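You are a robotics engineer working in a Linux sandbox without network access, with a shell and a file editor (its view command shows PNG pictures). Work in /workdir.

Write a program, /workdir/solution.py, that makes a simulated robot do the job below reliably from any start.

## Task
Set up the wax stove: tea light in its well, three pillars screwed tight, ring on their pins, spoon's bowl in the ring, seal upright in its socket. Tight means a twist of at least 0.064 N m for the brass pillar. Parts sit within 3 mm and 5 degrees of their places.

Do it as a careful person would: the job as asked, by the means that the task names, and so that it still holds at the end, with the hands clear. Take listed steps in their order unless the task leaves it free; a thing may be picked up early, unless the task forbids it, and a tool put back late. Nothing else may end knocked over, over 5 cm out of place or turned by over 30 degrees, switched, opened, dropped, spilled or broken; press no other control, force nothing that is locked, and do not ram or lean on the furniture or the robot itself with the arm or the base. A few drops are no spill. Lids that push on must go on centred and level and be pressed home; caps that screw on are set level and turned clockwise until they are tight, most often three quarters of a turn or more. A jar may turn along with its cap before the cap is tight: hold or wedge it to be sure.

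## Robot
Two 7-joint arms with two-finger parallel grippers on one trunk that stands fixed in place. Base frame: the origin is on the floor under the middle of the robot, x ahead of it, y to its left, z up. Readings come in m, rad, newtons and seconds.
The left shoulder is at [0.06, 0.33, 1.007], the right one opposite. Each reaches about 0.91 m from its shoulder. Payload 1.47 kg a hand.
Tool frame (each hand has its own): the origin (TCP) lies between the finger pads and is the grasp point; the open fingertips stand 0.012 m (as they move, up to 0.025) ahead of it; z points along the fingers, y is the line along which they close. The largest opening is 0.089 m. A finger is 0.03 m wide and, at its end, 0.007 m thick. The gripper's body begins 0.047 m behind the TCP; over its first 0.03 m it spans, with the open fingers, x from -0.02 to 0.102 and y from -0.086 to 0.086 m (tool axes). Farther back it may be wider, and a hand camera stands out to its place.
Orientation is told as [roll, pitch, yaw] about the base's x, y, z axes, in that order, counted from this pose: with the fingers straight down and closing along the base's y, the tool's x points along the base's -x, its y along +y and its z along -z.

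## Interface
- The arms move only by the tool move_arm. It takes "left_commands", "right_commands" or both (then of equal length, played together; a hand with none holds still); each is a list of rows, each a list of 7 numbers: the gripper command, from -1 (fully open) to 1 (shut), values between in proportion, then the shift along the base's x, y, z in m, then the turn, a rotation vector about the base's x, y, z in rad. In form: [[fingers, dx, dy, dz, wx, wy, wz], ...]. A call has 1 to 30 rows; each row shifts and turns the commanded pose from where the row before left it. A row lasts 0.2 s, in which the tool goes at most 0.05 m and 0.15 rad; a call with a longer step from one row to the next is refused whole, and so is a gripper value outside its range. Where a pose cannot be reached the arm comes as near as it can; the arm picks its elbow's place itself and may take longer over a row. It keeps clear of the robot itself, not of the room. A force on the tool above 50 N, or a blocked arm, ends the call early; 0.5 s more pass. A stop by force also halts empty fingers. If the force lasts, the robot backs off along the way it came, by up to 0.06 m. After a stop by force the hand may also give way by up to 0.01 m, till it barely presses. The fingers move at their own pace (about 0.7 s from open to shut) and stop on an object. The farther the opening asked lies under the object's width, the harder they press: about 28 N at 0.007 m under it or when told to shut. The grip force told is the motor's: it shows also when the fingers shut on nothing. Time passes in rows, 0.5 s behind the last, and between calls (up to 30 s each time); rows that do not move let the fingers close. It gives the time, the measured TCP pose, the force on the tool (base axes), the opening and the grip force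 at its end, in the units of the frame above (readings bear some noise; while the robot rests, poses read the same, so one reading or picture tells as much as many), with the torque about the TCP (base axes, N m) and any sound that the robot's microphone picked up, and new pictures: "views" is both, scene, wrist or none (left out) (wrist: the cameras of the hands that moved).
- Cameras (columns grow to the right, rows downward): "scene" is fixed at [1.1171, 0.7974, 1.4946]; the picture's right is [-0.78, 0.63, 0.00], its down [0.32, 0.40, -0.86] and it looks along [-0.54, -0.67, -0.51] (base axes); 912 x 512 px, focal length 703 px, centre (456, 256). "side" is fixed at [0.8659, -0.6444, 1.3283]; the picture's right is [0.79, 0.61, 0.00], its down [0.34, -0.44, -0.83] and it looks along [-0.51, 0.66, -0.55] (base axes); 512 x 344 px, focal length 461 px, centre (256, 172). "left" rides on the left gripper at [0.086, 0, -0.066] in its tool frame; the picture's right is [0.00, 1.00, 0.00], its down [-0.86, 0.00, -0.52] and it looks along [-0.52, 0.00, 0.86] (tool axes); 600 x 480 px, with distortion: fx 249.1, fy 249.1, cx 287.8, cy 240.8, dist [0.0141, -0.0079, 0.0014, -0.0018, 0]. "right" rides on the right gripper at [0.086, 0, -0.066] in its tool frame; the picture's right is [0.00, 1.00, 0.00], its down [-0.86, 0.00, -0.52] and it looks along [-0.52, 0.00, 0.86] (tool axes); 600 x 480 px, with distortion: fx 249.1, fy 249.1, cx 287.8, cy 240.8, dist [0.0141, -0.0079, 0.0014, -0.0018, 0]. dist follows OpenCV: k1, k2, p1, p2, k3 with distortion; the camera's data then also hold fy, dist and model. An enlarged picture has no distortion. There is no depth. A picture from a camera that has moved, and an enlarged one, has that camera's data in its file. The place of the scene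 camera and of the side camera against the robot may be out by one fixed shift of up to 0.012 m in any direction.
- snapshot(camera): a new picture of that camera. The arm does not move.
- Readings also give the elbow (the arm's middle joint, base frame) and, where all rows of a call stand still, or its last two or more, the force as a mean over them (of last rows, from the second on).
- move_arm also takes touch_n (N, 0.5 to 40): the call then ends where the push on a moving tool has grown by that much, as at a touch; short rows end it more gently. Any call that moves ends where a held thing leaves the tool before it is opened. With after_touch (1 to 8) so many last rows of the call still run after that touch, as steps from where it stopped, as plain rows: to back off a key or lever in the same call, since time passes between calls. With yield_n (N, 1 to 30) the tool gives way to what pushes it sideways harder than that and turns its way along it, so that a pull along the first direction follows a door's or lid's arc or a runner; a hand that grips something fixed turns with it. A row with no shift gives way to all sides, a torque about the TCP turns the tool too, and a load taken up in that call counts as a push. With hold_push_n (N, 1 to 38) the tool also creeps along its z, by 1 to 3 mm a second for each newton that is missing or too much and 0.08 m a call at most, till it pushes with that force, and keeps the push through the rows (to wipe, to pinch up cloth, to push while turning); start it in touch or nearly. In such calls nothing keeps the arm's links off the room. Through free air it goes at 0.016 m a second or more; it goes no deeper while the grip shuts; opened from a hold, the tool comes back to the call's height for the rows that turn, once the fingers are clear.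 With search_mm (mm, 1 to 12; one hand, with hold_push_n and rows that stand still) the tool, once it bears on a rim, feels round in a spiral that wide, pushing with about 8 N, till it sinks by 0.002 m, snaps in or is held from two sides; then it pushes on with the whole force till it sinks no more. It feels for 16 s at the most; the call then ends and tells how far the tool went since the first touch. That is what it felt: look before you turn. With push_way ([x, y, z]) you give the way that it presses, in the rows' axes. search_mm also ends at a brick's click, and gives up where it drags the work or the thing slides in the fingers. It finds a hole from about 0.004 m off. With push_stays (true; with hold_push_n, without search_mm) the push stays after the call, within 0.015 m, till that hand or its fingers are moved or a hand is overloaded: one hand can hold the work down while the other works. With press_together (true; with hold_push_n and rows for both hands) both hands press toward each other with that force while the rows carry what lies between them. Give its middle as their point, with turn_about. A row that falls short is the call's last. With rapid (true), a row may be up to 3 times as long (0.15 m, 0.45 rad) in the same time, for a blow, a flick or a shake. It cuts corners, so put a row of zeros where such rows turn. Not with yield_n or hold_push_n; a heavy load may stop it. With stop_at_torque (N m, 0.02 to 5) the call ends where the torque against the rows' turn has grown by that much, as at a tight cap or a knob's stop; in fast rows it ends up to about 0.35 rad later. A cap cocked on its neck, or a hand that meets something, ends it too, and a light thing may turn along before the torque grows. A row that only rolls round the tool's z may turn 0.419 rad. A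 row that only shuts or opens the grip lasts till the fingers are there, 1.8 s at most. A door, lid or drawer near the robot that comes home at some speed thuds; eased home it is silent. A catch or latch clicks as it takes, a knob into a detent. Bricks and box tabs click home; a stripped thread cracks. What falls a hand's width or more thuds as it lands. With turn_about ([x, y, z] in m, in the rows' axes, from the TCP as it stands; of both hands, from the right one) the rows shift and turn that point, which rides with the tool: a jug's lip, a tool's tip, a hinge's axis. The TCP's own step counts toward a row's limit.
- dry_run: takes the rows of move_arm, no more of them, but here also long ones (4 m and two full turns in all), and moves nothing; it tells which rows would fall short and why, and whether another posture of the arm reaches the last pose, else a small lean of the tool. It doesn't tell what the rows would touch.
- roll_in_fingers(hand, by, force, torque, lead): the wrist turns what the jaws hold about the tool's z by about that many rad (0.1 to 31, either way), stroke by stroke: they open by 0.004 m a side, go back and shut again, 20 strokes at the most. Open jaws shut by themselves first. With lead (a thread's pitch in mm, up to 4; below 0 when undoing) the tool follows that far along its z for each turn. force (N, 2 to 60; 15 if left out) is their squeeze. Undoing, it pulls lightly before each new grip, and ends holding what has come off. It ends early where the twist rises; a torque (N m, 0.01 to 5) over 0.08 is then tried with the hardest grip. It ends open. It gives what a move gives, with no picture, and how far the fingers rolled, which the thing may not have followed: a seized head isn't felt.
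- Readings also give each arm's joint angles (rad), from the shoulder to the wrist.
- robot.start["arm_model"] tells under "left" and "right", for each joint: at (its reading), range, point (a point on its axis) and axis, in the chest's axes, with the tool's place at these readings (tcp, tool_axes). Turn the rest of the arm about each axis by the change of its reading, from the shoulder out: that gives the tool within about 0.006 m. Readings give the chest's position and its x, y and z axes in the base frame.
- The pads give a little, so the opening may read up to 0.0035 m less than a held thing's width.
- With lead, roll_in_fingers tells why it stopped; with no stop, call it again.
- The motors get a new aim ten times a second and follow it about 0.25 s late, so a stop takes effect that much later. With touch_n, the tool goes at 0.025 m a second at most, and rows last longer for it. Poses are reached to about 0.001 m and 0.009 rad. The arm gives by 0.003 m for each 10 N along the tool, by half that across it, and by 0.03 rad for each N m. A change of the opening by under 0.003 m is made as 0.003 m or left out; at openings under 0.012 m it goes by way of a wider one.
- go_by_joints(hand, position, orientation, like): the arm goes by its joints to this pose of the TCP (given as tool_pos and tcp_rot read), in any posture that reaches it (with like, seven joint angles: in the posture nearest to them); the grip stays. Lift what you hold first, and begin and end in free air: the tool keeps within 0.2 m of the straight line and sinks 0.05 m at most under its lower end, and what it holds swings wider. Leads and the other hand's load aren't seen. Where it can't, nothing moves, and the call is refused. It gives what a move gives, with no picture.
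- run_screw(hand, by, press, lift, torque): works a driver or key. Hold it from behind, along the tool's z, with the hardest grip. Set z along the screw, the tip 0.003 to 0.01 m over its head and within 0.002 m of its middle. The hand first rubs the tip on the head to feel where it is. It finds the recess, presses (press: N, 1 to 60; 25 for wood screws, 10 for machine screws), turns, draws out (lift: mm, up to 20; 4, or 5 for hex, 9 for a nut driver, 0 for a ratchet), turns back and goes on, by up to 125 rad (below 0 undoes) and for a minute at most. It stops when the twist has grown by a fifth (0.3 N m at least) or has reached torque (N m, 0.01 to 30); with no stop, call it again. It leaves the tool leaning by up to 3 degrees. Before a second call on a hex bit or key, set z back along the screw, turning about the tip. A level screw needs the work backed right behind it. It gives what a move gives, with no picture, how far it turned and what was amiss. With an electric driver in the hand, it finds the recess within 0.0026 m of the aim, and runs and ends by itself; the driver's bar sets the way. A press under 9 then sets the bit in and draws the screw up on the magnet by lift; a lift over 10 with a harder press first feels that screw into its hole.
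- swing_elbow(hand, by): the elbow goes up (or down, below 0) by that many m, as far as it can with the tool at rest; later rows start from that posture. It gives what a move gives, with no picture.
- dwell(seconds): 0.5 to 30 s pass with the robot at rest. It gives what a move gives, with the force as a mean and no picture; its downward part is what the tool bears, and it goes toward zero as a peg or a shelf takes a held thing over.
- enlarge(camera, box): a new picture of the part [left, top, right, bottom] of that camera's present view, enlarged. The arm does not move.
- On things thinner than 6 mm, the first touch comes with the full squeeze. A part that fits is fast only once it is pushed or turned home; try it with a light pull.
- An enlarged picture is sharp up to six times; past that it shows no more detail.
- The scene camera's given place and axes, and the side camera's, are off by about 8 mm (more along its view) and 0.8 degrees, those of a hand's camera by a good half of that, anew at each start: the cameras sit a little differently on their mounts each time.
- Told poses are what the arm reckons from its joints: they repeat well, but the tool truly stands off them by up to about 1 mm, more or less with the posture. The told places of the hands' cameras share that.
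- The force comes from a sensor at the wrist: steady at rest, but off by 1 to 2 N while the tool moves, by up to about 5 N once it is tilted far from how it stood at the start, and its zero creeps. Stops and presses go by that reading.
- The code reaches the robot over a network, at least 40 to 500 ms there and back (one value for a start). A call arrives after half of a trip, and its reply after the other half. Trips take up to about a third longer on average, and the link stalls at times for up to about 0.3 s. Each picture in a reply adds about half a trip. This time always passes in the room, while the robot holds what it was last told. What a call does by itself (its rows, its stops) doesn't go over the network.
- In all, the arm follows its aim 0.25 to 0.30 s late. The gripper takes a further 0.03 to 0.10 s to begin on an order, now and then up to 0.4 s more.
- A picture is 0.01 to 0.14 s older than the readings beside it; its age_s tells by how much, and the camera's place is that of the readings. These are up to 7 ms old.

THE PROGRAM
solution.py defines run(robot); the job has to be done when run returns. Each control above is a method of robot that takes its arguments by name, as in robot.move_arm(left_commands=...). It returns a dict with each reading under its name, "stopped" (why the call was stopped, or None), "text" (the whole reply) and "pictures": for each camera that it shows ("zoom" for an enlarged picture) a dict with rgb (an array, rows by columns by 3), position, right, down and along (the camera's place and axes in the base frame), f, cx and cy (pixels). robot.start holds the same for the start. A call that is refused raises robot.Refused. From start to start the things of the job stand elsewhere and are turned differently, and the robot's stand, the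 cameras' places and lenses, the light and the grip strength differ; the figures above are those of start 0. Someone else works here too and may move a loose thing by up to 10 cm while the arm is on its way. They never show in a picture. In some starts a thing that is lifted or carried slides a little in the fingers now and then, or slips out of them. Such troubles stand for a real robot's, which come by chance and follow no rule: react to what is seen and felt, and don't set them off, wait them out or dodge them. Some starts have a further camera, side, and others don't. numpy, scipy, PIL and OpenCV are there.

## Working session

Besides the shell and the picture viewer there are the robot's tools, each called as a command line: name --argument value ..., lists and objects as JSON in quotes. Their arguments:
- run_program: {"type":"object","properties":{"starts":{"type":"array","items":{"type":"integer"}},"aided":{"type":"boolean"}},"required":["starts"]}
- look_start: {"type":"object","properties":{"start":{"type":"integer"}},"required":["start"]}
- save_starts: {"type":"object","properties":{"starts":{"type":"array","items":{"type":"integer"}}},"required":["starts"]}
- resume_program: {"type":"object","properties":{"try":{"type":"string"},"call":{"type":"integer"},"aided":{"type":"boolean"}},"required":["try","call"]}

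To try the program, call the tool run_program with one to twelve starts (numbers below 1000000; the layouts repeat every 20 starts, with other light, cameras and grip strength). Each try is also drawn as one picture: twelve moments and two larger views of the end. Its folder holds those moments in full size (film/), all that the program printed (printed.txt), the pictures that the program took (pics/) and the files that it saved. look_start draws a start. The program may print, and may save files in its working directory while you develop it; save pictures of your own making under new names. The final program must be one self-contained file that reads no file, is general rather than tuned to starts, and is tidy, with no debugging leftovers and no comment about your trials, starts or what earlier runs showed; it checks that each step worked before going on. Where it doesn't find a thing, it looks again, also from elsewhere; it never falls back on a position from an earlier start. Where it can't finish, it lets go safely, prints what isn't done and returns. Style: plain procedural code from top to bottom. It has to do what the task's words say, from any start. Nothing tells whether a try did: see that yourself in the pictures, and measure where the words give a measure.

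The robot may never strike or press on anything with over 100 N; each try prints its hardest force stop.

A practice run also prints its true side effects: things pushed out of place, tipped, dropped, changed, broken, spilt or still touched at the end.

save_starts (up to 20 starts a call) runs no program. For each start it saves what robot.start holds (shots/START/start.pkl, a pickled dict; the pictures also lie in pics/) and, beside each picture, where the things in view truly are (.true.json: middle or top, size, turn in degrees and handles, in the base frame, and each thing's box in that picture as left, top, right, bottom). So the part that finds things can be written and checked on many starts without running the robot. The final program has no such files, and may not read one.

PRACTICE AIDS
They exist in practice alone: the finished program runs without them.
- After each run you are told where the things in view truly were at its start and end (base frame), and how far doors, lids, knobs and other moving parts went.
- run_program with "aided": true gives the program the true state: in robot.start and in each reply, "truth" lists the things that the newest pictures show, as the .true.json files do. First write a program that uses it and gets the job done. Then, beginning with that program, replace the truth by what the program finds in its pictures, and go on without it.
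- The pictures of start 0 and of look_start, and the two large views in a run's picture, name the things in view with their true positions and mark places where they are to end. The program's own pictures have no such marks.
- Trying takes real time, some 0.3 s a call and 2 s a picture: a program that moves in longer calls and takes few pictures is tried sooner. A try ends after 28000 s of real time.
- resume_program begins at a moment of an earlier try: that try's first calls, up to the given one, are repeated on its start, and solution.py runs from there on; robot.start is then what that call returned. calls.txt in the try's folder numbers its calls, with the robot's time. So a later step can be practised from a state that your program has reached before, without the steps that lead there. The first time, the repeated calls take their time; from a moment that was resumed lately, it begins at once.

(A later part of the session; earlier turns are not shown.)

```bash
cd /workdir && cat src/g_steps.py
```

```text
# ---------------------------------------------------------------- the steps

ENTRY = {"tea light": WELL_DEPTH, "pillar": STUD_HEIGHT, "ring": 6.1 * MM, "spoon": 13.1 * MM,
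         "seal": SOCKET_DEPTH}
THREAD = 2.3 * MM
RESTS = [frame(np.array(at) * MM) for at in ((15, 28, 0), (15, -28, 0), (82, 30, 0), (82, -30, 0))]
FINE = (3, 2, 1, 0.6, 0.5)
FLAT = ("ring", "spoon")  # these turn and tip easily in the fingers


def look_again(job, hand, name, T, views):
    """Checks that a loose part is still at pose T, and gives its pose from all views of it."""
    view = look(job, hand, centre_of(name, T), SIGHT[name])
    found, matched = fit_loose(job, [view], name, T, FINE)
    if matched < 0.45 or norm(centre_of(name, found) - centre_of(name, T)) > 5 * MM:
        raise Setback(f"the {name} is not where it was seen")
    views.append(view)
    return fit_loose(job, views, name, T, FINE)[0]


def pick_up(job, hand, grip, views):
    name, pose = grip.name, grip.source @ inv(grip.held)
    travel(job, hand, pose)
    set_fingers(job, hand, grip.opening)
    T = look_again(job, hand, name, grip.source, views)
    pose[:3, 3] = apply(T @ inv(grip.held), grip.point) - pose[:3, :3] @ grip.point
    above = frame(0.02 * unit(Z - pose[2, 1] * pose[:3, 1])) @ pose
    if move(job, hand, above, 0.01, touch_n=3) or move(job, hand, pose, 0.01, touch_n=3):
        settle(job)
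        pose, short = raised(tool(job, hand), 1.5 * MM), tool(job, hand)[2, 3] - pose[2, 3]
        if short > MM:
            tips = hand_boxes(grip.opening)[0].T / MM
            tips = block(np.linspace(*tips[0], 7), np.r_[tips[1], -tips[1]], tips[2, 1:])
            job.felt.append(apply(tool(job, hand), tips))
            raise Setback(f"the fingers met something beside the {name}")
        move(job, hand, pose)
    trim(job, hand, pose, grip.point, 0.6 * MM)
    T = look_again(job, hand, name, T, views)
    set_fingers(job, hand, 0)
    settle(job)
    if not -4 * MM < gap(job, hand) - grip.width < 2.5 * MM:
        set_fingers(job, hand, grip.opening)
        raise Setback(f"the fingers did not close on the {name} alone")
    job.loose[name] = [U for U in job.loose[name] if U is not grip.source]
    if name == "pillar" and standing(name, T) and T[2, 3] < job.table + SLAB_HEIGHT / 2:
        job.fixed.append(("peg", T))
    held = inv(tool(job, hand)) @ T
    grip.held = grip.taken = frame(-apply(held @ inv(grip.held), grip.point) * Y) @ held
    grip.source, job.load[hand] = T, grip
    move(job, hand, frame(15 * MM * Z + from_under_the_ring(job, name, T)) @ tool(job, hand), 0.005)


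def drag_clear(job, name, T, views):
    """Draws a part that is hemmed in a little aside, with shut fingers on its top."""
    chosen = press_on(job, name, T)
    if chosen is None:
        return
    hand, pose = chosen
    take_turn(job, hand)
    travel(job, hand, pose)
    look_again(job, hand, name, T, views)
    set_fingers(job, hand, 0)
    if move(job, hand, raised(pose, 8 * MM), 0.01, touch_n=3):
        raise Setback(f"the fingers met something over the {name}")
    trim(job, hand, raised(pose, 8 * MM), np.zeros(3), 0.6 * MM)
    if move(job, hand, raised(pose, -8 * MM), 0.002, touch_n=3):
        move(job, hand, frame(way_out(job, name, T)) @ tool(job, hand), 0.003, hold_push_n=4)


def fit_load(view, grip):
    """The pose of a held part: about as it was taken, or else as little slid as the view allows."""
    across = view.wrist[:3, 1]
    level = unit(np.cross(Z, across))
    basis = frame(apply(view.wrist, grip.point), np.c_[level, across, np.cross(level, across)])
    spread = [0.0004, 0.0005, 0.004, 0.15 if grip.name == "spoon" else 0.01,
              0.02 if grip.name == "tea light" else 0.2, 0.1 if grip.name in FLAT else 0.01]
    angles = [a * Y for a in (0, -0.15, 0.15, -0.3, 0.3, -0.5, 0.5)]
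    if grip.name in FLAT:
        angles += [a * Z for a in (-0.1, 0.1, -0.2, 0.2)]
    before, best = inv(basis) @ view.wrist @ grip.taken, (0.3, view.wrist @ grip.held)
    for angle, shift in product(sorted(angles, key=norm), (0, 3, 6, 9, 12, 15, 18, -3, -6)):
        if best[0] < 0.9 - norm(angle):
            guess = basis @ nudge(np.r_[shift * MM * Z, angle]) @ before
            T, matched = fit([view], SHAPES[grip.name], guess, spread, FINE, basis)
            slide = inv(basis) @ T @ inv(before)
            rating = matched - norm(rotvec(slide[:3, :3])) - 5 * norm(slide[:3, 3])
            if matched > 0.55 and rating > best[0]:
                best = rating, T
    return best[1]


def measure_load(job, hand):
    """Finds how the part sits in the fingers now; tells whether it has slid."""
    grip = job.load[hand]
    settle(job)
    view = look(job, hand, centre_of(grip.name, tool(job, hand) @ grip.held), 1.2 * SIGHT[grip.name])
    grip.held = inv(view.wrist) @ fit_load(view, grip)
    slid = norm(apply(grip.held - grip.taken, BODIES[grip.name]), axis=1).max() > 3 * MM
    if slid:
        grip.taken = grip.held
    return slid


def measure_base(job, hand, views):
    """Finds the base anew in the views; false if they show that it is not where it was."""
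    load = job.load[hand]
    hidden = on_the_stove(job) + (solids(load.name, views[0].wrist @ load.held) if load else [])
    spread = [0.003, 0.003, 0.0007, 0.002, 0.002, 0.02]
    T, matched = fit(views, SHAPES["base"], job.base, spread, (5,) + FINE, hidden=hidden, least=25)
    if matched < 0.45:
        return False
    job.base = T
    return True


def carry_over(job, hand, seat):
    """Brings the load over its seat, and checks there that it and the base are as they were."""
    grip = job.load[hand]
    for _ in range(4):
        take_turn(job, hand)
        travel(job, hand, job.base @ seat @ inv(grip.held))
        slid = measure_load(job, hand)
        there = measure_base(job, hand, [look(job, hand, job.base[:3, 3], 0.11)])
        if there and not slid:
            return seat
        if not there:
            find_base(job, OTHER[hand])
        cost, seat = best_seat(job, hand, grip, [seat @ spin(-heading(seat[:3, 0]))])
        if cost > 2 * TOO_COSTLY:
            break
    raise Setback(f"the {grip.name} could not be brought over its place")


def lower_into(job, hand, seat, entry, rest):
    """Lowers the load into a seat that is entry deep; tells whether it bears there, rest high."""
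    grip = job.load[hand]
    slack, push = max(0.5 * (entry - rest), 2 * MM), 5 if entry and grip.name not in FLAT else 3

    def aim(height):
        return job.base @ frame(height * Z) @ seat @ inv(grip.held)

    def is_down(lowest):
        settle(job)
        x, y, z = (inv(job.base @ seat) @ tool(job, hand) @ grip.held)[:3, 3]
        return lowest < z - rest < slack and np.hypot(x, y) < 7 * MM

    for attempt in range(3):
        if move(job, hand, aim(entry + 8 * MM), 0.01, touch_n=3):
            move(job, hand, raised(tool(job, hand), 8 * MM))
        measure_load(job, hand)
        if not measure_base(job, hand, [look(job, hand, apply(job.base, seat[:3, 3] / 2), 0.085)]):
            return False
        move(job, hand, aim(entry + 4 * MM), 0.01, touch_n=3)
        trim(job, hand, aim(entry + 4 * MM), grip.held[:3, 3], 0.5 * MM)
        if move(job, hand, raised(tool(job, hand), rest - entry - 9 * MM), 0.002, touch_n=push):
            if is_down(-6 * MM):
                return True
            if entry and grip.name != "spoon":
                play(job, hand, [[job.grip[hand], 0, 0, 0, 0, 0, 0]] * 3, hold_push_n=5,
                     search_mm=3 + attempt, push_way=(-job.base[:3, 2]).tolist())
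        measure_load(job, hand)  # a part may give way in the fingers before its seat is felt
        if is_down(-3 * MM):
            return True
        move(job, hand, raised(tool(job, hand), entry - rest))
    return False


def let_go(job, hand):
    grip, job.load[hand] = job.load[hand], None
    job.loose[grip.name].insert(0, tool(job, hand) @ grip.held)
    set_fingers(job, hand, let_go_opening(grip))


def put_back(job, hand):
    """Sets the load down where it was taken from."""
    grip = job.load[hand]
    take_turn(job, hand)
    pose = grip.source @ inv(grip.held)
    travel(job, hand, pose)
    move(job, hand, raised(pose, -5 * MM), 0.005, touch_n=3)
    let_go(job, hand)


def screw_pose(job, hand, seat):
    foot = job.base @ seat
    return posed(job, hand, apply(foot, (SCREW_HOLD + THREAD) * Z), np.pi, swing(Z, foot[:3, 2]))


def reach_for_screwing(job, seat):
    """Brings a hand's open fingers round the pillar that stands on a stud; gives that hand."""
    cost, hand = min((awkwardness(job, h, screw_pose(job, h, seat)) + (h in job.parked), h) for h in SIDE)
    if cost == np.inf:
        raise Unfinished("neither arm reaches a pillar's stud from above")
    take_turn(job, hand)
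    travel(job, hand, screw_pose(job, hand, seat))
    set_fingers(job, hand, 0.026)
    if not measure_base(job, hand, [look(job, hand, apply(job.base, seat[:3, 3]), 0.08)]):
        find_base(job, hand)
        raise Setback("the base is not where it was seen")
    if move(job, hand, screw_pose(job, hand, seat), 0.01, touch_n=3):
        raise Setback("the fingers met something beside the pillar")
    trim(job, hand, screw_pose(job, hand, seat), np.zeros(3), 0.6 * MM)
    return hand


def screw_tight(job, hand):
    """Turns the pillar between the fingers clockwise, till it stands a twist well over the one asked."""
    for _ in range(2):
        reply = call(job, "roll_in_fingers", hand=hand, by=22, force=15, torque=0.085, lead=0.8)
        tight = "twist" in (reply["stopped"] or "")
        if tight:
            call(job, "roll_in_fingers", hand=hand, by=0.5, force=15, torque=0.1)
            break
    set_fingers(job, hand, 0.026)
    if not tight:
        raise Setback("the pillar did not come tight")


def sits_in(T, seat, within):
    off = inv(seat) @ T
    return max(norm(off[:2, 3]), abs(off[2, 3])) < within and angle_between(off[:3, 2], Z) < np.radians(4)


def misplaced(job, views):
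    """Those of the parts put on the stove that the views show not to sit in their places."""
    for name, seat in job.done:
        newest = seat is job.done[-1][1]
        if name == "pillar" and not newest:
            continue  # it is screwed fast
        T, matched = fit(views, SHAPES[name], job.base @ seat, [0.003] * 3 + [0.05] * 2 + [0.2],
                         FINE, hidden=on_the_stove(job, but=seat), least=25)
        if matched < 0.35 or newest and not (matched > 0 and sits_in(T, job.base @ seat, 2 * MM)):
            yield name, seat


def inspect(job):
    """Looks at the stove from several sides. What does not sit in its place counts as loose again."""
    hand, wrong = min(SIDE, key=lambda h: h in job.parked), job.done
    for twists in ((1.2, 2.9), (2.2, 4.2), (0.6, 3.6)):
        views = two_views(job, hand, apply(job.base, 0.02 * Z), 0.1, twists)
        if not measure_base(job, hand, views):
            find_base(job, hand)
            continue
        wrong = [(name, seat) for name, seat in misplaced(job, views) if any(seat is T for _, T in wrong)]
        if not wrong:
            job.checked = True
            return
    for name, seat in wrong:
        job.loose[name].insert(0, job.base @ seat)
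    job.done = [(name, seat) for name, seat in job.done if not any(seat is T for _, T in wrong)]
    job.checked = True
    raise Setback("not seen in place: " + ", ".join(name for name, _ in wrong))


def carry_to(job, name, views, poses, places):
    """Takes one of the parts at these poses and lowers it into a place; gives the hand and the seat."""
    chosen = plan(job, name, poses, places)
    direct = chosen is not None
    if not direct and name in ("pillar", "seal"):
        chosen = plan(job, name, poses, RESTS) or plan_to_turn(job, name, poses[0])
    if chosen is None or job.setbacks % 3 == 2 and chosen[1].cost > 10:
        job.felt.clear()
        if not standing(name, poses[0]):
            drag_clear(job, name, poses[0], views)
        raise Setback(f"no good way was found to take the {name} as it lay")
    hand, grip, seat = chosen
    pick_up(job, hand, grip, views)
    entry, rest = (ENTRY[name], THREAD if name == "pillar" else grip.drop) if direct else (0, 0)
    for _ in range(2):
        seat = carry_over(job, hand, seat)
        if lower_into(job, hand, seat, entry, rest):
            if direct:
                return hand, seat
            let_go(job, hand)
            raise Setback(f"the {name} was set down on the way, to be taken anew")
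    raise Setback(f"the {name} did not go down into its place")


def bring(job, name, places):
    """One go at taking a loose part to one of the places on the base, and making it fast."""
    views, poses = find(job, name)
    within = (4.5 if name == "pillar" else 2) * MM
    there = [(T, P) for T, P in product(poses, places) if sits_in(T, job.base @ P, within)]
    if there:
        T, seat = there[0]
        hand, seat = nearer_hand(T[:3, 3]), seat @ spin(heading((inv(job.base) @ T)[:3, 0]))
        job.loose[name].sort(key=lambda U: U is not T)
    else:
        hand, seat = carry_to(job, name, views, poses, places)
        let_go(job, hand)
    if name == "pillar":
        now, wanted = tool(job, hand), screw_pose(job, hand, seat)
        if norm(now[:3, 3] - wanted[:3, 3]) > 2.5 * MM or angle_between(now[:3, 2], wanted[:3, 2]) > 0.035:
            hand = reach_for_screwing(job, seat)
        screw_tight(job, hand)
    job.loose[name].pop(0)
    job.done.append((name, seat))
    job.checked = False


def free_hands(job):
    """Sets down what the hands hold, and lifts them clear."""
    for hand in sorted(SIDE, key=lambda h: h in job.parked):
        try:
            if job.load[hand]:
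                put_back(job, hand)
            rise(job, hand)
        except Setback as setback:
            print("Setback:", setback)


STEPS = [("tea light", [frame(WELL - WELL_DEPTH * Z)]),
         ("pillar", [frame(at) for at in STUDS]),
         ("ring", [frame(WELL + PILLAR_HEIGHT * Z)]),
         ("spoon", [frame(WELL + (PILLAR_HEIGHT + RING_HEIGHT) * Z)]),
         ("seal", [frame(SOCKET - SOCKET_DEPTH * Z)])]


def steps_left(job):
    """The parts that are not all in their places, in order, each with its free places."""
    free = [(name, [P for P in places if all(norm(T[:3, 3] - P[:3, 3]) > MM for _, T in job.done)])
            for name, places in STEPS]
    return [(name, places) for name, places in free if places]


def assemble(job):
    """Does the steps in their order, checks the stove after each, and begins one again after a setback."""
    most_done = 0
    while job.setbacks < 10:
        try:
            free_hands(job)
            if not job.checked:
                inspect(job)
            if not steps_left(job):
                return
            if len(job.done) > most_done:
                most_done, job.setbacks = len(job.done), 0
            bring(job, *steps_left(job)[0])
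        except Setback as setback:
            print("Setback:", setback)
            job.setbacks += 1
            if not still_loose(job, "ring"):
                job.checked = False  # what only rests on the pins is easily knocked off
    raise Unfinished("one step failed too often")


def new_job(robot):
    """What is known as the work goes on."""
    start = robot.start
    chest = np.array(start["chest position"])
    return SimpleNamespace(
        robot=robot, now=start, settled=False, lens=start["pictures"], parked=set(), setbacks=0,
        shoulder={h: chest + start["arm_model"][h]["point"][0] for h in SIDE},
        grip={h: -1.0 for h in SIDE}, load={h: None for h in SIDE}, mount={h: np.eye(4) for h in SIDE},
        table=0.76,  # a first guess at its height, till the base has been measured
        base=None, fixed=[], felt=[], loose={name: [] for name, _ in STEPS}, done=[], checked=True)


def run(robot):
    job = new_job(robot)
    try:
        get_bearings(job)
        assemble(job)
        for hand in sorted(SIDE, key=lambda h: h in job.parked):
            park(job, hand)
        print("The wax stove is set up.")
    except (Unfinished, Setback, robot.Refused) as trouble:
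        print(f"Stopped: {trouble}. Not done:", ", ".join(name for name, _ in steps_left(job)))
        free_hands(job)
```

run_program --starts '[223,225,227,228,231,234,237,239,220,221,222,226]' --aided false

```text
start 223: the program ran to its end; ended at 724 s after 360 calls; force stops 0; side effects: none; picture: runs/032_start223/film.png
truly, at the start (base frame, m): marble stove base middle [0.536, 0.13, 0.774], turned -161.0 degrees; tea light middle [0.526, 0.347, 0.775], turned 62.0 degrees; brass ring middle [0.551, -0.064, 0.783], turned -99.0 degrees; melting spoon middle [0.416, -0.151, 0.773], turned 175.0 degrees; wax seal middle [0.574, -0.239, 0.801], turned -153.0 degrees; brass pillar middle [0.555, 0.439, 0.796], turned -75.0 degrees; brass pillar middle [0.569, 0.386, 0.796], turned -75.0 degrees; brass pillar middle [0.584, 0.333, 0.796], turned -75.0 degrees; spoon tray middle [0.517, -0.099, 0.772], turned -99.0 degrees; pillar tray middle [0.536, 0.377, 0.767], turned -75.0 degrees
truly, at the end (base frame, m): marble stove base middle [0.536, 0.131, 0.774], turned -161.0 degrees; tea light middle [0.576, 0.145, 0.784], turned 53.0 degrees; brass ring middle [0.576, 0.145, 0.835], turned -161.0 degrees; melting spoon middle [0.591, 0.105, 0.837], turned -70.0 degrees; wax seal middle [0.481, 0.111, 0.813], turned -122.0 degrees; brass pillar middle [0.585, 0.117, 0.81], turned -102.0 degrees; brass pillar middle [0.547, 0.15, 0.81], turned -25.0 degrees; brass pillar middle [0.594, 0.166, 0.81], turned -26.0 degrees; pillar tray middle [0.535, 0.377, 0.767], turned -75.0 degrees
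The wax stove is set up.

start 225: the program ran to its end; ended at 876 s after 396 calls; force stops 0; side effects: none; picture: runs/032_start225/film.png
truly, at the start (base frame, m): marble stove base middle [0.576, 0.025, 0.774], turned -15.0 degrees; tea light middle [0.689, 0.284, 0.768], turned 172.0 degrees; brass ring middle [0.583, -0.155, 0.783], turned -80.0 degrees; melting spoon middle [0.528, -0.331, 0.776], turned -89.0 degrees; wax seal middle [0.6, -0.344, 0.801], turned -151.0 degrees; brass pillar middle [0.599, 0.289, 0.796], turned -82.0 degrees; brass pillar middle [0.607, 0.234, 0.796], turned -82.0 degrees; brass pillar middle [0.614, 0.18, 0.796], turned -82.0 degrees; pillar tray middle [0.572, 0.23, 0.767], turned -82.0 degrees; spoon tray middle [0.563, -0.199, 0.772], turned -80.0 degrees
truly, at the end (base frame, m): marble stove base middle [0.572, 0.025, 0.774], turned -15.0 degrees; tea light middle [0.531, 0.036, 0.784], turned -173.0 degrees; brass ring middle [0.531, 0.036, 0.835], turned -15.0 degrees; melting spoon middle [0.489, 0.04, 0.837], turned 175.0 degrees; wax seal middle [0.628, 0.011, 0.813], turned -127.0 degrees; brass pillar middle [0.539, 0.064, 0.81], turned -106.0 degrees; brass pillar middle [0.552, 0.016, 0.81], turned -28.0 degrees; brass pillar middle [0.503, 0.028, 0.81], turned -32.0 degrees; pillar tray middle [0.572, 0.23, 0.767], turned -82.0 degrees; spoon tray middle [0.563, -0.2, 0.772], turned -80.0 degrees
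truly, parts that move: heat tool switch slides from 0 (shut) to 12 (open) mm: 0 at the start, 0 to 0 on the way, 0 at the end
The wax stove is set up.

start 227: the program ran to its end; ended at 976 s after 444 calls; force stops 0; side effects: none; picture: runs/032_start227/film.png
truly, at the start (base frame, m): marble stove base middle [0.585, 0.052, 0.774], turned 129.0 degrees; tea light middle [0.558, 0.371, 0.775], turned 144.0 degrees; brass ring middle [0.618, -0.145, 0.783], turned -90.0 degrees; melting spoon middle [0.491, -0.21, 0.767], turned 94.0 degrees; wax seal middle [0.689, -0.193, 0.801], turned 57.0 degrees; brass pillar middle [0.612, 0.366, 0.796], turned -88.0 degrees; brass pillar middle [0.615, 0.311, 0.796], turned -88.0 degrees; brass pillar middle [0.617, 0.256, 0.796], turned -88.0 degrees; pillar tray middle [0.58, 0.31, 0.767], turned -88.0 degrees; spoon tray middle [0.59, -0.185, 0.772], turned -90.0 degrees
truly, at the end (base frame, m): marble stove base middle [0.582, 0.055, 0.774], turned 130.0 degrees; tea light middle [0.609, 0.023, 0.784], turned 16.0 degrees; brass ring middle [0.609, 0.023, 0.835], turned 130.0 degrees; melting spoon middle [0.623, -0.017, 0.837], turned -70.0 degrees; wax seal middle [0.545, 0.099, 0.813], turned 82.0 degrees; brass pillar middle [0.636, 0.013, 0.81], turned -128.0 degrees; brass pillar middle [0.604, 0.051, 0.81], turned -35.0 degrees; brass pillar middle [0.587, 0.004, 0.81], turned -38.0 degrees; pillar tray middle [0.58, 0.31, 0.767], turned -88.0 degrees
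Setback: the ring left the fingers
The wax stove is set up.

start 228: the program ran to its end; ended at 948 s after 376 calls; force stops 0; side effects: none; picture: runs/032_start228/film.png
truly, at the start (base frame, m): marble stove base middle [0.633, 0.015, 0.776], turned 178.0 degrees; tea light middle [0.505, 0.237, 0.775], turned 157.0 degrees; brass ring middle [0.572, -0.162, 0.783], turned -91.0 degrees; melting spoon middle [0.57, -0.283, 0.779], turned -145.0 degrees; wax seal middle [0.419, -0.173, 0.801], turned 134.0 degrees; brass pillar middle [0.599, 0.319, 0.796], turned -91.0 degrees; brass pillar middle [0.598, 0.264, 0.796], turned -91.0 degrees; brass pillar middle [0.597, 0.209, 0.796], turned -91.0 degrees; spoon tray middle [0.543, -0.201, 0.772], turned -91.0 degrees; brush cap middle [0.7, -0.257, 0.768], turned 10.0 degrees
truly, at the end (base frame, m): marble stove base middle [0.633, 0.016, 0.776], turned 178.0 degrees; tea light middle [0.675, 0.014, 0.787], turned 146.0 degrees; brass ring middle [0.673, 0.015, 0.837], turned -62.0 degrees; melting spoon middle [0.71, -0.007, 0.84], turned -31.0 degrees; wax seal middle [0.573, 0.017, 0.814], turned 144.0 degrees; brass pillar middle [0.699, 0.028, 0.813], turned -108.0 degrees; brass pillar middle [0.673, -0.014, 0.812], turned -42.0 degrees; brass pillar middle [0.649, 0.03, 0.812], turned -32.0 degrees; pillar tray middle [0.563, 0.265, 0.767], turned -91.0 degrees; spoon tray middle [0.544, -0.201, 0.772], turned -91.0 degrees
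The wax stove is set up.

start 231: the program ran to its end; ended at 784 s after 375 calls; force stops 0; side effects: none; picture: runs/032_start231/film.png
truly, at the start (base frame, m): marble stove base middle [0.622, -0.039, 0.774], turned -14.0 degrees; tea light middle [0.692, 0.125, 0.768], turned 39.0 degrees; brass ring middle [0.66, -0.192, 0.783], turned -89.0 degrees; melting spoon middle [0.608, -0.28, 0.78], turned 12.0 degrees; wax seal middle [0.637, -0.345, 0.801], turned -166.0 degrees; brass pillar middle [0.673, 0.331, 0.796], turned -88.0 degrees; brass pillar middle [0.675, 0.276, 0.796], turned -88.0 degrees; brass pillar middle [0.676, 0.221, 0.796], turned -88.0 degrees; spoon tray middle [0.633, -0.233, 0.772], turned -89.0 degrees; brush cap middle [0.8, -0.307, 0.768], turned 10.0 degrees; mixing saucer middle [0.825, -0.44, 0.768], turned -90.0 degrees; chipboard gift tag middle [0.81, 0.635, 0.761], turned -82.0 degrees
truly, at the end (base frame, m): marble stove base middle [0.622, -0.039, 0.774], turned -14.0 degrees; tea light middle [0.582, -0.029, 0.784], turned 155.0 degrees; brass ring middle [0.582, -0.029, 0.835], turned -15.0 degrees; melting spoon middle [0.547, -0.005, 0.837], turned 146.0 degrees; wax seal middle [0.678, -0.054, 0.813], turned -149.0 degrees; brass pillar middle [0.589, -0.001, 0.81], turned -132.0 degrees; brass pillar middle [0.554, -0.036, 0.81], turned -43.0 degrees; brass pillar middle [0.602, -0.049, 0.81], turned -42.0 degrees
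truly, parts that move: heat tool switch slides from 0 (shut) to 12 (open) mm: 0 at the start, 0 to 0 on the way, 0 at the end
The wax stove is set up.

start 234: the program ran to its end; ended at 823 s after 384 calls; force stops 0; side effects: none; picture: runs/032_start234/film.png
truly, at the start (base frame, m): marble stove base middle [0.565, 0.008, 0.774], turned -22.0 degrees; tea light middle [0.571, 0.166, 0.775], turned 84.0 degrees; brass ring middle [0.613, -0.179, 0.783], turned -102.0 degrees; melting spoon middle [0.503, -0.203, 0.775], turned -72.0 degrees; wax seal middle [0.578, -0.244, 0.809], turned 180.0 degrees; brass pillar middle [0.592, 0.28, 0.796], turned -74.0 degrees; brass pillar middle [0.607, 0.227, 0.796], turned -74.0 degrees; brass pillar middle [0.622, 0.174, 0.796], turned -74.0 degrees; spoon tray middle [0.578, -0.212, 0.772], turned -102.0 degrees; pillar tray middle [0.574, 0.217, 0.767], turned -74.0 degrees; brush cap middle [0.75, -0.307, 0.768], turned 10.0 degrees
truly, at the end (base frame, m): marble stove base middle [0.56, 0.008, 0.774], turned -22.0 degrees; tea light middle [0.521, 0.024, 0.784], turned 92.0 degrees; brass ring middle [0.521, 0.025, 0.835], turned -142.0 degrees; melting spoon middle [0.48, 0.034, 0.837], turned 168.0 degrees; wax seal middle [0.613, -0.014, 0.813], turned -170.0 degrees; brass pillar middle [0.492, 0.02, 0.81], turned -108.0 degrees; brass pillar middle [0.539, 0.001, 0.81], turned -48.0 degrees; brass pillar middle [0.532, 0.051, 0.81], turned -32.0 degrees; pillar tray middle [0.574, 0.217, 0.767], turned -74.0 degrees
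The wax stove is set up.

start 237: the program ran to its end; ended at 758 s after 364 calls; force stops 0; side effects: none; picture: runs/032_start237/film.png
truly, at the start (base frame, m): marble stove base middle [0.485, 0.017, 0.776], turned -49.0 degrees; tea light middle [0.426, 0.234, 0.775], turned 37.0 degrees; brass ring middle [0.482, -0.234, 0.783], turned -95.0 degrees; melting spoon middle [0.354, -0.187, 0.767], turned -137.0 degrees; wax seal middle [0.436, -0.323, 0.809], turned -137.0 degrees; brass pillar middle [0.471, 0.335, 0.796], turned -88.0 degrees; brass pillar middle [0.473, 0.281, 0.796], turned -88.0 degrees; brass pillar middle [0.475, 0.226, 0.796], turned -88.0 degrees; spoon tray middle [0.45, -0.271, 0.772], turned -95.0 degrees; brush cap middle [0.6, -0.307, 0.768], turned 10.0 degrees; pillar tray middle [0.438, 0.279, 0.767], turned -88.0 degrees; water brush middle [0.662, -0.078, 0.769], turned -125.0 degrees; scrap paper middle [0.741, -0.242, 0.763], its own corners [[0.64, -0.163, 0.763], [0.627, -0.302, 0.763], [0.842, -0.321, 0.763], [0.855, -0.182, 0.763]], 100% lying open; mixing saucer middle [0.625, -0.44, 0.768], turned -90.0 degrees
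truly, at the end (base frame, m): marble stove base middle [0.484, 0.018, 0.776], turned -49.0 degrees; tea light middle [0.457, 0.049, 0.785], turned 27.0 degrees; brass ring middle [0.456, 0.05, 0.836], turned -169.0 degrees; melting spoon middle [0.418, 0.07, 0.838], turned 151.0 degrees; wax seal middle [0.522, -0.025, 0.816], turned -107.0 degrees; brass pillar middle [0.429, 0.06, 0.81], turned -168.0 degrees; brass pillar middle [0.462, 0.022, 0.811], turned -49.0 degrees; brass pillar middle [0.478, 0.069, 0.811], turned -105.0 degrees; pillar tray middle [0.438, 0.279, 0.767], turned -88.0 degrees; spoon tray middle [0.45, -0.271, 0.772], turned -95.0 degrees; brush cap middle [0.6, -0.307, 0.768], turned 10.0 degrees; mixing saucer middle [0.625, -0.44, 0.768], turned -90.0 degrees; sponge middle [0.61, -0.57, 0.776]
The wax stove is set up.

start 239: the program ran to its end; ended at 838 s after 374 calls; force stops 0; side effects: none; picture: runs/032_start239/film.png
truly, at the start (base frame, m): marble stove base middle [0.68, 0.043, 0.776], turned -7.0 degrees; tea light middle [0.603, 0.367, 0.775], turned 22.0 degrees; brass ring middle [0.651, -0.111, 0.783], turned -78.0 degrees; melting spoon middle [0.549, -0.247, 0.767], turned -84.0 degrees; wax seal middle [0.639, -0.184, 0.809], turned 162.0 degrees; brass pillar middle [0.678, 0.418, 0.796], turned -105.0 degrees; brass pillar middle [0.664, 0.365, 0.796], turned -105.0 degrees; brass pillar middle [0.649, 0.312, 0.796], turned -105.0 degrees; spoon tray middle [0.632, -0.156, 0.772], turned -78.0 degrees; pillar tray middle [0.63, 0.374, 0.767], turned -105.0 degrees
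truly, at the end (base frame, m): marble stove base middle [0.679, 0.044, 0.776], turned -8.0 degrees; tea light middle [0.638, 0.05, 0.785], turned -113.0 degrees; brass ring middle [0.636, 0.05, 0.836], turned -128.0 degrees; melting spoon middle [0.599, 0.069, 0.838], turned 153.0 degrees; wax seal middle [0.735, 0.037, 0.816], turned 175.0 degrees; brass pillar middle [0.66, 0.032, 0.811], turned 170.0 degrees; brass pillar middle [0.61, 0.039, 0.81], turned 163.0 degrees; brass pillar middle [0.641, 0.078, 0.811], turned -138.0 degrees; pillar tray middle [0.63, 0.374, 0.767], turned -105.0 degrees
The wax stove is set up.

start 220: the program ran to its end; ended at 893 s after 405 calls; force stops 0; side effects: none; picture: runs/032_start220/film.png
truly, at the start (base frame, m): marble stove base middle [0.606, -0.042, 0.776], turned 142.0 degrees; tea light middle [0.587, 0.295, 0.767], turned -77.0 degrees; brass ring middle [0.537, -0.264, 0.783], turned -82.0 degrees; melting spoon middle [0.465, -0.301, 0.784], turned -82.0 degrees; wax seal middle [0.578, -0.333, 0.809], turned 131.0 degrees; brass pillar middle [0.564, 0.24, 0.796], turned -93.0 degrees; brass pillar middle [0.56, 0.185, 0.796], turned -93.0 degrees; brass pillar middle [0.557, 0.13, 0.796], turned -93.0 degrees; pillar tray middle [0.525, 0.187, 0.767], turned -93.0 degrees; spoon tray middle [0.514, -0.307, 0.772], turned -82.0 degrees; lemon pencil middle [0.788, 0.164, 0.769], turned -119.0 degrees; yellow pencil middle [0.795, 0.159, 0.769], turned -119.0 degrees; orange pencil middle [0.802, 0.155, 0.769], turned -119.0 degrees; scarlet pencil middle [0.809, 0.151, 0.769], turned -119.0 degrees; cherry pencil middle [0.817, 0.147, 0.769], turned -119.0 degrees; magenta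 pencil middle [0.824, 0.143, 0.769], turned -119.0 degrees
truly, at the end (base frame, m): marble stove base middle [0.605, -0.042, 0.776], turned 142.0 degrees; tea light middle [0.638, -0.068, 0.787], turned 169.0 degrees; brass ring middle [0.636, -0.068, 0.837], turned 142.0 degrees; melting spoon middle [0.659, -0.104, 0.839], turned -57.0 degrees; wax seal middle [0.558, -0.007, 0.815], turned 175.0 degrees; brass pillar middle [0.666, -0.072, 0.812], turned -88.0 degrees; brass pillar middle [0.62, -0.091, 0.811], turned -69.0 degrees; brass pillar middle [0.626, -0.042, 0.812], turned -51.0 degrees; spoon tray middle [0.514, -0.307, 0.772], turned -82.0 degrees; pillar tray middle [0.525, 0.187, 0.767], turned -93.0 degrees
Setback: the tea light is not where it was seen
The wax stove is set up.

start 221: the program ran to its end; ended at 755 s after 370 calls; force stops 0; side effects: none; picture: runs/032_start221/film.png
truly, at the start (base frame, m): marble stove base middle [0.627, -0.05, 0.774], turned -47.0 degrees; tea light middle [0.541, 0.19, 0.768], turned 151.0 degrees; brass ring middle [0.669, -0.272, 0.783], turned -90.0 degrees; melting spoon middle [0.536, -0.35, 0.776], turned 136.0 degrees; wax seal middle [0.649, -0.358, 0.809], turned 141.0 degrees; brass pillar middle [0.694, 0.232, 0.796], turned -95.0 degrees; brass pillar middle [0.689, 0.177, 0.796], turned -95.0 degrees; brass pillar middle [0.685, 0.122, 0.796], turned -95.0 degrees; spoon tray middle [0.642, -0.312, 0.772], turned -90.0 degrees
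truly, at the end (base frame, m): marble stove base middle [0.623, -0.049, 0.774], turned -46.0 degrees; tea light middle [0.593, -0.018, 0.784], turned 136.0 degrees; brass ring middle [0.594, -0.019, 0.835], turned -46.0 degrees; melting spoon middle [0.56, 0.006, 0.837], turned 144.0 degrees; wax seal middle [0.663, -0.091, 0.813], turned 168.0 degrees; brass pillar middle [0.565, -0.011, 0.81], turned -120.0 degrees; brass pillar middle [0.601, -0.047, 0.81], turned -49.0 degrees; brass pillar middle [0.614, 0.001, 0.81], turned -101.0 degrees
The wax stove is set up.

start 222: the program ran to its end; ended at 967 s after 398 calls; force stops 0; side effects: none; picture: runs/032_start222/film.png
truly, at the start (base frame, m): marble stove base middle [0.46, 0.138, 0.774], turned 12.0 degrees; tea light middle [0.447, 0.309, 0.775], turned 156.0 degrees; brass ring middle [0.533, -0.048, 0.783], turned -93.0 degrees; melting spoon middle [0.425, -0.079, 0.783], turned 85.0 degrees; wax seal middle [0.562, -0.229, 0.801], turned 176.0 degrees; brass pillar middle [0.533, 0.41, 0.796], turned -104.0 degrees; brass pillar middle [0.52, 0.357, 0.796], turned -104.0 degrees; brass pillar middle [0.506, 0.303, 0.796], turned -104.0 degrees; spoon tray middle [0.502, -0.087, 0.772], turned -93.0 degrees; brush cap middle [0.65, -0.207, 0.768], turned 10.0 degrees; water brush middle [0.712, 0.022, 0.769], turned -89.0 degrees; pillar tray middle [0.486, 0.365, 0.767], turned -104.0 degrees; mixing saucer middle [0.675, -0.34, 0.768], turned -90.0 degrees; scrap paper middle [0.791, -0.142, 0.763], its own corners [[0.69, -0.063, 0.763], [0.677, -0.202, 0.763], [0.892, -0.221, 0.763], [0.905, -0.082, 0.763]], 100% lying open
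truly, at the end (base frame, m): marble stove base middle [0.459, 0.138, 0.774], turned 12.0 degrees; tea light middle [0.418, 0.129, 0.784], turned -84.0 degrees; brass ring middle [0.418, 0.129, 0.835], turned 12.0 degrees; melting spoon middle [0.379, 0.113, 0.837], turned -157.0 degrees; wax seal middle [0.516, 0.15, 0.813], turned -150.0 degrees; brass pillar middle [0.446, 0.12, 0.81], turned 165.0 degrees; brass pillar middle [0.412, 0.157, 0.81], turned 163.0 degrees; brass pillar middle [0.397, 0.109, 0.81], turned -123.0 degrees; pillar tray middle [0.486, 0.365, 0.767], turned -104.0 degrees
truly, parts that move: heat tool switch slides from 0 (shut) to 12 (open) mm: 0 at the start, 0 to 0 on the way, 0 at the end
Setback: the tea light is not where it was seen
The wax stove is set up.

start 226: the program ran to its end; ended at 791 s after 366 calls; force stops 0; side effects: none; picture: runs/032_start226/film.png
truly, at the start (base frame, m): marble stove base middle [0.543, 0.142, 0.776], turned -8.0 degrees; tea light middle [0.468, 0.358, 0.775], turned 26.0 degrees; brass ring middle [0.519, -0.06, 0.783], turned -84.0 degrees; melting spoon middle [0.435, -0.182, 0.776], turned -18.0 degrees; wax seal middle [0.456, -0.104, 0.809], turned -73.0 degrees; brass pillar middle [0.503, 0.399, 0.796], turned -76.0 degrees; brass pillar middle [0.517, 0.346, 0.796], turned -76.0 degrees; brass pillar middle [0.53, 0.292, 0.796], turned -76.0 degrees; spoon tray middle [0.495, -0.103, 0.772], turned -84.0 degrees; pillar tray middle [0.483, 0.337, 0.767], turned -76.0 degrees; brush cap middle [0.65, -0.207, 0.768], turned 10.0 degrees; water brush middle [0.712, 0.023, 0.769], turned -126.0 degrees; mixing saucer middle [0.675, -0.34, 0.768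], turned -90.0 degrees; scrap paper middle [0.791, -0.142, 0.763], its own corners [[0.69, -0.062, 0.763], [0.677, -0.202, 0.763], [0.893, -0.221, 0.763], [0.905, -0.082, 0.763]], 100% lying open; lemon pencil middle [0.738, 0.314, 0.769], turned -119.0 degrees
truly, at the end (base frame, m): marble stove base middle [0.542, 0.142, 0.776], turned -8.0 degrees; tea light middle [0.5, 0.148, 0.785], turned 40.0 degrees; brass ring middle [0.499, 0.148, 0.836], turned -128.0 degrees; melting spoon middle [0.457, 0.147, 0.837], turned -178.0 degrees; wax seal middle [0.598, 0.135, 0.816], turned -39.0 degrees; brass pillar middle [0.473, 0.137, 0.81], turned -113.0 degrees; brass pillar middle [0.522, 0.13, 0.811], turned -32.0 degrees; brass pillar middle [0.503, 0.177, 0.811], turned -22.0 degrees; pillar tray middle [0.482, 0.337, 0.767], turned -76.0 degrees
The wax stove is set up.
```

```bash
cd /workdir && cat dev/ends.py && ls runs/032_start223
```

```text
# ends.py file : lines "start bx by bz byaw | tea xyz | ring xyz | spoon xyz yaw | seal xyz | 3 pillars xyz" in mm
import sys,numpy as np
for l in open(sys.argv[1]):
    v=[float(x) for x in l.replace('|',' ').split()]; s=int(v[0]); b=np.array(v[1:4]); a=np.radians(v[4])
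    R=np.array([[np.cos(a),-np.sin(a),0],[np.sin(a),np.cos(a),0],[0,0,1]]); P=lambda i:np.array(v[i:i+3])
    sp=P(11)-42.5*np.array([np.cos(np.radians(v[14])),np.sin(np.radians(v[14])),0])
    studs=[np.array([-42+29*np.cos(t),29*np.sin(t),36]) for t in np.radians([90,210,330])]
    E=[R.T@(p-b)-w for p,w in ((P(5),[-42,0,10]),(P(8),[-42,0,61]),(sp,[-42,0,63]),(P(15),[58,0,39]))]
    E+=[min((R.T@(P(i)-b)-w for w in studs),key=np.linalg.norm) for i in (18,21,24)]
    print(s,' '.join('%s %.1f'%(n,np.linalg.norm(e)) for n,e in zip(('tea','ring','spoon','seal','p','p','p'),E)))
calls.txt
film
film.png
pics
printed.txt
solution.py
```

View /workdir/runs/032_start228/film.png

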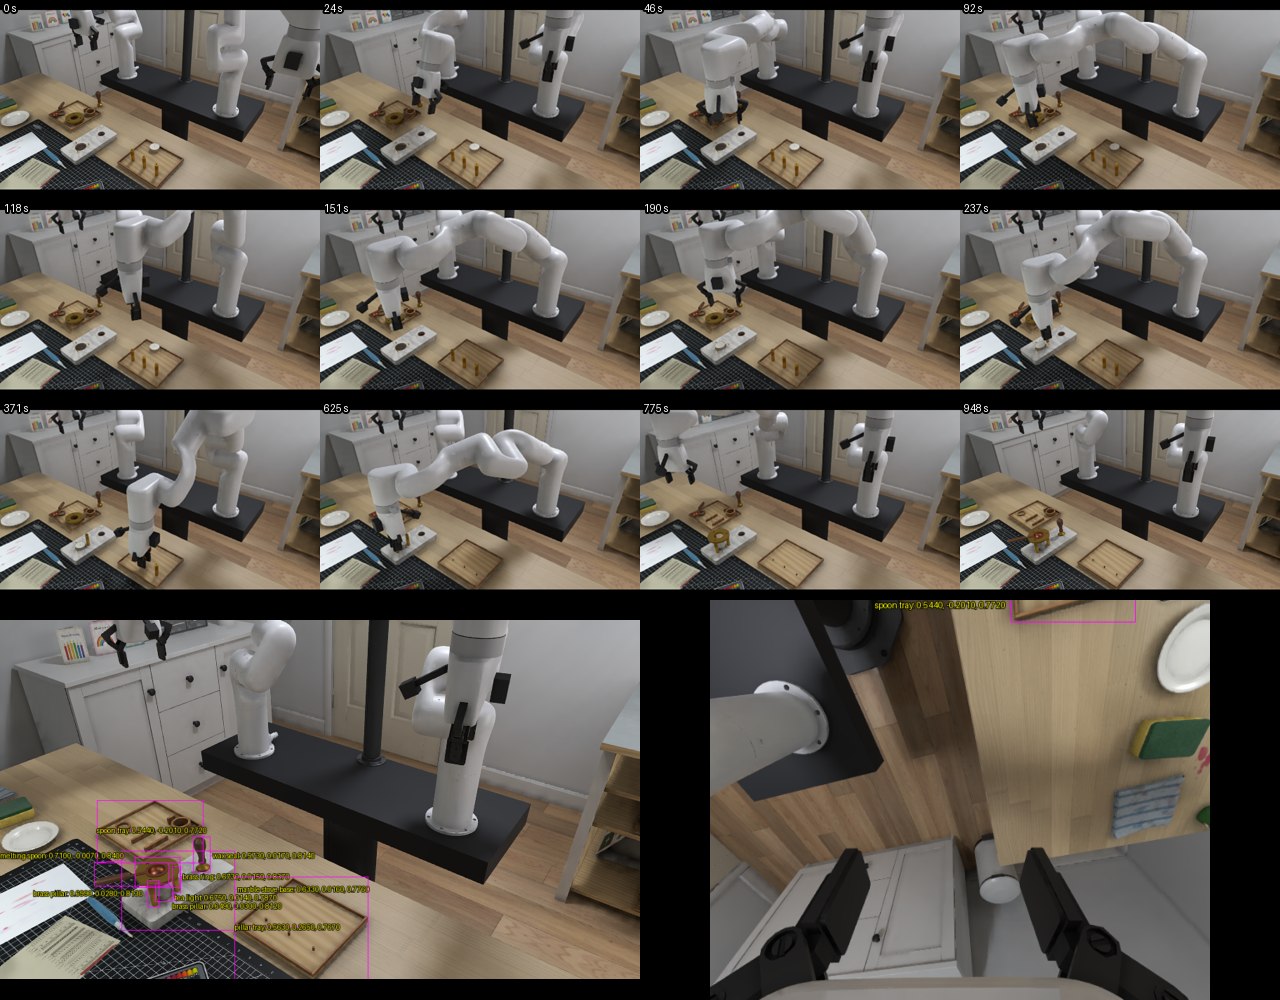

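```bash
cd /workdir && cat > /tmp/e32.txt <<'E'
223 536 131 774 -161 | 576 145 784 | 576 145 835 | 591 105 837 -70 | 481 111 813 | 585 117 810 547 150 810 594 166 810
225 572 25 774 -15 | 531 36 784 | 531 36 835 | 489 40 837 175 | 628 11 813 | 539 64 810 552 16 810 503 28 810
227 582 55 774 130 | 609 23 784 | 609 23 835 | 623 -17 837 -70 | 545 99 813 | 636 13 810 604 51 810 587 4 810
228 633 16 776 178 | 675 14 787 | 673 15 837 | 710 -7 840 -31 | 573 17 814 | 699 28 813 673 -14 812 649 30 812
231 622 -39 774 -14 | 582 -29 784 | 582 -29 835 | 547 -5 837 146 | 678 -54 813 | 589 -1 810 554 -36 810 602 -49 810
234 560 8 774 -22 | 521 24 784 | 521 25 835 | 480 34 837 168 | 613 -14 813 | 492 20 810 539 1 810 532 51 810
237 484 18 776 -49 | 457 49 785 | 456 50 836 | 418 70 838 151 | 522 -25 816 | 429 60 810 462 22 811 478 69 811
239 679 44 776 -8 | 638 50 785 | 636 50 836 | 599 69 838 153 | 735 37 816 | 660 32 811 610 39 810 641 78 811
220 605 -42 776 142 | 638 -68 787 | 636 -68 837 | 659 -104 839 -57 | 558 -7 815 | 666 -72 812 620 -91 811 626 -42 812
221 623 -49 774 -46 | 593 -18 784 | 594 -19 835 | 560 6 837 144 | 663 -91 813 | 565 -11 810 601 -47 810 614 1 810
222 459 138 774 12 | 418 129 784 | 418 129 835 | 379 113 837 -157 | 516 150 813 | 446 120 810 412 157 810 397 109 810
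226 542 142 776 -8 | 500 148 785 | 499 148 836 | 457 147 837 -178 | 598 135 816 | 473 137 810 522 130 811 503 177 811
E
python3 dev/ends.py /tmp/e32.txt; grep -h -A0 roll_in runs/032_start228/calls.txt | cut -c1-260 | head; cat dev/tea.py; grep -h SAMPLE runs/031*/dbg.txt | cut -c1-200
```

```text
223 tea 0.4 ring 0.4 spoon 0.8 seal 1.1 p 0.3 p 0.3 p 0.9
225 tea 0.5 ring 0.5 spoon 0.4 seal 1.0 p 0.1 p 0.6 p 0.6
227 tea 0.2 ring 0.2 spoon 0.5 seal 0.5 p 0.3 p 0.4 p 0.3
228 tea 1.1 ring 2.0 spoon 1.8 seal 2.5 p 1.9 p 1.1 p 1.4
231 tea 0.8 ring 0.8 spoon 1.0 seal 1.0 p 0.8 p 1.0 p 0.1
234 tea 0.3 ring 1.3 spoon 1.5 seal 0.8 p 0.5 p 0.1 p 0.4
237 tea 1.3 ring 1.1 spoon 1.6 seal 1.3 p 2.2 p 1.3 p 1.1
239 tea 1.2 ring 1.7 spoon 1.1 seal 2.1 p 1.0 p 2.1 p 1.2
220 tea 1.0 ring 2.1 spoon 2.3 seal 1.5 p 0.8 p 1.1 p 1.6
221 tea 1.1 ring 0.3 spoon 0.6 seal 0.4 p 1.0 p 0.2 p 0.8
222 tea 0.3 ring 0.3 spoon 0.4 seal 0.3 p 0.6 p 0.6 p 1.1
226 tea 1.1 ring 1.7 spoon 2.3 seal 2.1 p 2.1 p 1.6 p 1.8
130 315.9 s roll_in_fingers
131 327.5 s roll_in_fingers
--
175 473.9 s roll_in_fingers
176 485.2 s roll_in_fingers
--
218 625.1 s roll_in_fingers
219 644.9 s roll_in_fingers
220 655.9 s roll_in_fingers

# ---- DEV: pictures of a dropped tea light
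def assemble(job):
    start = int(_os.getcwd().split('start')[-1].split('_')[0].split('/')[0]); rng = np.random.default_rng(start)
    kinds = [['slab', 'studs', 'edge', 'tumble'], ['slab', 'edge', 'tumble'], ['studs', 'tumble'], ['slab', 'tumble', 'tumble']][start % 4]
    poses = None; name = 'tea light'
    for _ in range(8):
        if not kinds: break
        try:
            free_hands(job)
            views, poses = find(job, name) if poses is None else (views, poses)
            hand, grip, seat = plan(job, name, poses, STEPS[0][1]); poses = None
            pick_up(job, hand, grip, views); kind = kinds.pop(0)
            u = rng.uniform(-1, 1, 2); s = rng.choice([-1, 1])
            at = {'slab': [15 + 8 * u[0], 28 * u[1]], 'studs': [-42 + 25 * u[0], 25 * u[1]], 'edge': [60 * u[0], s * (53 + 4 * u[1])], 'tumble': [10 + 30 * u[0], s * (40 + 60 * abs(u[1]))]}[kind]
            p = apply(job.base, np.r_[at, 0] * MM); P = tool(job, hand); P[:3, 3] = p + .03 * Z
            travel(job, hand, P)
            if kind == 'tumble':
                lean = rng.uniform(1.1, 1.5) * unit(np.cross(p - job.shoulder[hand], Z))
                Q = posed(job, hand, p + .1 * Z, np.pi, lean); Q = min((posed(job, hand, p + .11 * Z, t, lean) for t in (0.3, np.pi)), key=lambda Q: -Q[2, 0])
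                move(job, hand, raised(tool(job, hand), .08), unwind=True); move(job, hand, raised(Q, .08), unwind=True); move(job, hand, Q, .02, touch_n=3)
            job.load[hand] = None; set_fingers(job, hand, OPEN if kind == 'tumble' else .046); call(job, 'dwell', seconds=1.5)
            if kind == 'tumble': move(job, hand, raised(tool(job, hand), .08))
            views = two_views(job, hand, np.r_[p[:2], job.table + .02], .16, (1.0, 2.7))
            t = [t for t in _last[0]['truth'] if t['name'] == name][0]; c = np.array(t['centre'])
            close = two_views(job, hand, c, .055, (1.0, 2.7)); other = two_views(job, hand, c + [.03, -.02, 0], .16, (1.9, 3.6))
            say('SAMPLE', kind, [v.n for v in views + close + other], t['centre'], t['tilt'], (apply(inv(job.base), c) * 1e3).round())
            with open('states.pkl', 'ab') as f: _pk.dump((_n[0], {k: v for k, v in vars(job).items() if k not in ('robot', 'now', 'lens')}, dict(job.lens) if not _os.path.getsize('states.pkl') else None), f)
            if t['tilt'] > 40: break
            T, q = fit_loose(job, close, name, frame(c - .008 * Z, turn(.14 * X) if t['tilt'] > 6 else np.eye(3))); views = close; poses = [T]; job.loose[name] = [T]
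        except Setback as e:
            print('Setback', e); poses = None
        except Exception as e:
            print('ERR', repr(e)); break
    raise Unfinished('data')
 138.3 SAMPLE slab [76, 79, 82, 85, 88, 91] [0.588, -0.046, 0.791] 1 [11. 15.  8.]
 183.4 SAMPLE studs [113, 116, 119, 122, 125, 128] [0.655, -0.091, 0.792] 1 [-70.  10.   8.]
 234.6 SAMPLE edge [150, 153, 156, 159, 162, 165] [0.57, -0.075, 0.791] 3 [ 8. 49.  8.]
 160.2 SAMPLE slab [83, 86, 89, 92, 95, 98] [0.668, -0.052, 0.789] 0 [30. 29.  7.]
 210.9 SAMPLE edge [118, 121, 124, 127, 130, 133] [0.556, -0.075, 0.779] 90 [-30. -69.  -3.]
 167.4 SAMPLE studs [92, 95, 98, 101, 104, 107] [0.406, 0.093, 0.794] 14 [-62. -32.  12.]
 227.6 SAMPLE tumble [130, 133, 136, 139, 142, 145] [0.515, 0.251, 0.776] 147 [78. 99. -6.]
 148.8 SAMPLE slab [76, 79, 82, 85, 88, 91] [0.537, 0.061, 0.778] 43 [22. 67. -4.]
 150.4 SAMPLE slab [76, 79, 82, 85, 88, 91] [0.591, 0.031, 0.79] 0 [ 24. -17.   8.]
 200.6 SAMPLE studs [111, 114, 117, 120, 123, 126] [0.609, 0.102, 0.791] 22 [-48.  -4.   9.]
 256.6 SAMPLE edge [148, 151, 154, 157, 160, 163] [0.725, 0.102, 0.77] 180 [-57. 111. -12.]
 143.9 SAMPLE slab [80, 83, 86, 89, 92, 95] [0.595, 0.007, 0.79] 0 [ 23. -13.   6.]
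 187.8 SAMPLE edge [117, 120, 123, 126, 129, 132] [0.576, 0.12, 0.767] 180 [-24.  92. -17.]
 163.8 SAMPLE studs [80, 83, 86, 89, 92, 95] [0.516, 0.137, 0.794] 31 [-26.  -8.  11.]
 173.2 SAMPLE slab [76, 79, 82, 85, 88, 91] [0.561, 0.065, 0.79] 0 [25. 10.  9.]
 241.7 SAMPLE tumble [114, 117, 122, 126, 130, 134] [-1.432, -0.377, 0.019] 90 [ 930. 1839. -765.]
 153.4 SAMPLE slab [78, 81, 84, 87, 90, 93] [0.618, 0.004, 0.791] 1 [14. 12.  8.]
 207.4 SAMPLE studs [115, 118, 121, 124, 127, 130] [0.675, 0.014, 0.787] 1 [-42.  -0.   3.]
 256.4 SAMPLE edge [150, 153, 156, 159, 162, 165] [0.586, -0.091, 0.767] 180 [ 44. 108. -15.]
 171.8 SAMPLE slab [80, 83, 86, 89, 92, 95] [0.594, -0.04, 0.791] 2 [ 19. -16.   9.]
 232.5 SAMPLE edge [121, 124, 127, 130, 133, 136] [0.474, -0.045, 0.767] 180 [  36. -136.  -12.]
 156.5 SAMPLE studs [76, 79, 82, 85, 88, 91] [0.554, 0.085, 0.79] 0 [-68.  28.   9.]
 220.8 SAMPLE tumble [116, 119, 122, 125, 128, 131] [0.505, 0.018, 0.778] 139 [ 6. 67. -3.]
 157.1 SAMPLE slab [76, 79, 82, 85, 88, 91] [0.635, -0.063, 0.79] 0 [ 18. -20.   8.]
 218.1 SAMPLE tumble [114, 117, 120, 123, 126, 129] [0.69, -0.025, 0.789] 0 [62. 31.  7.]
 288.7 SAMPLE tumble [154, 157, 160, 163, 166, 169] [0.613, -0.109, 0.768] 0 [  8. -70. -14.]
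```

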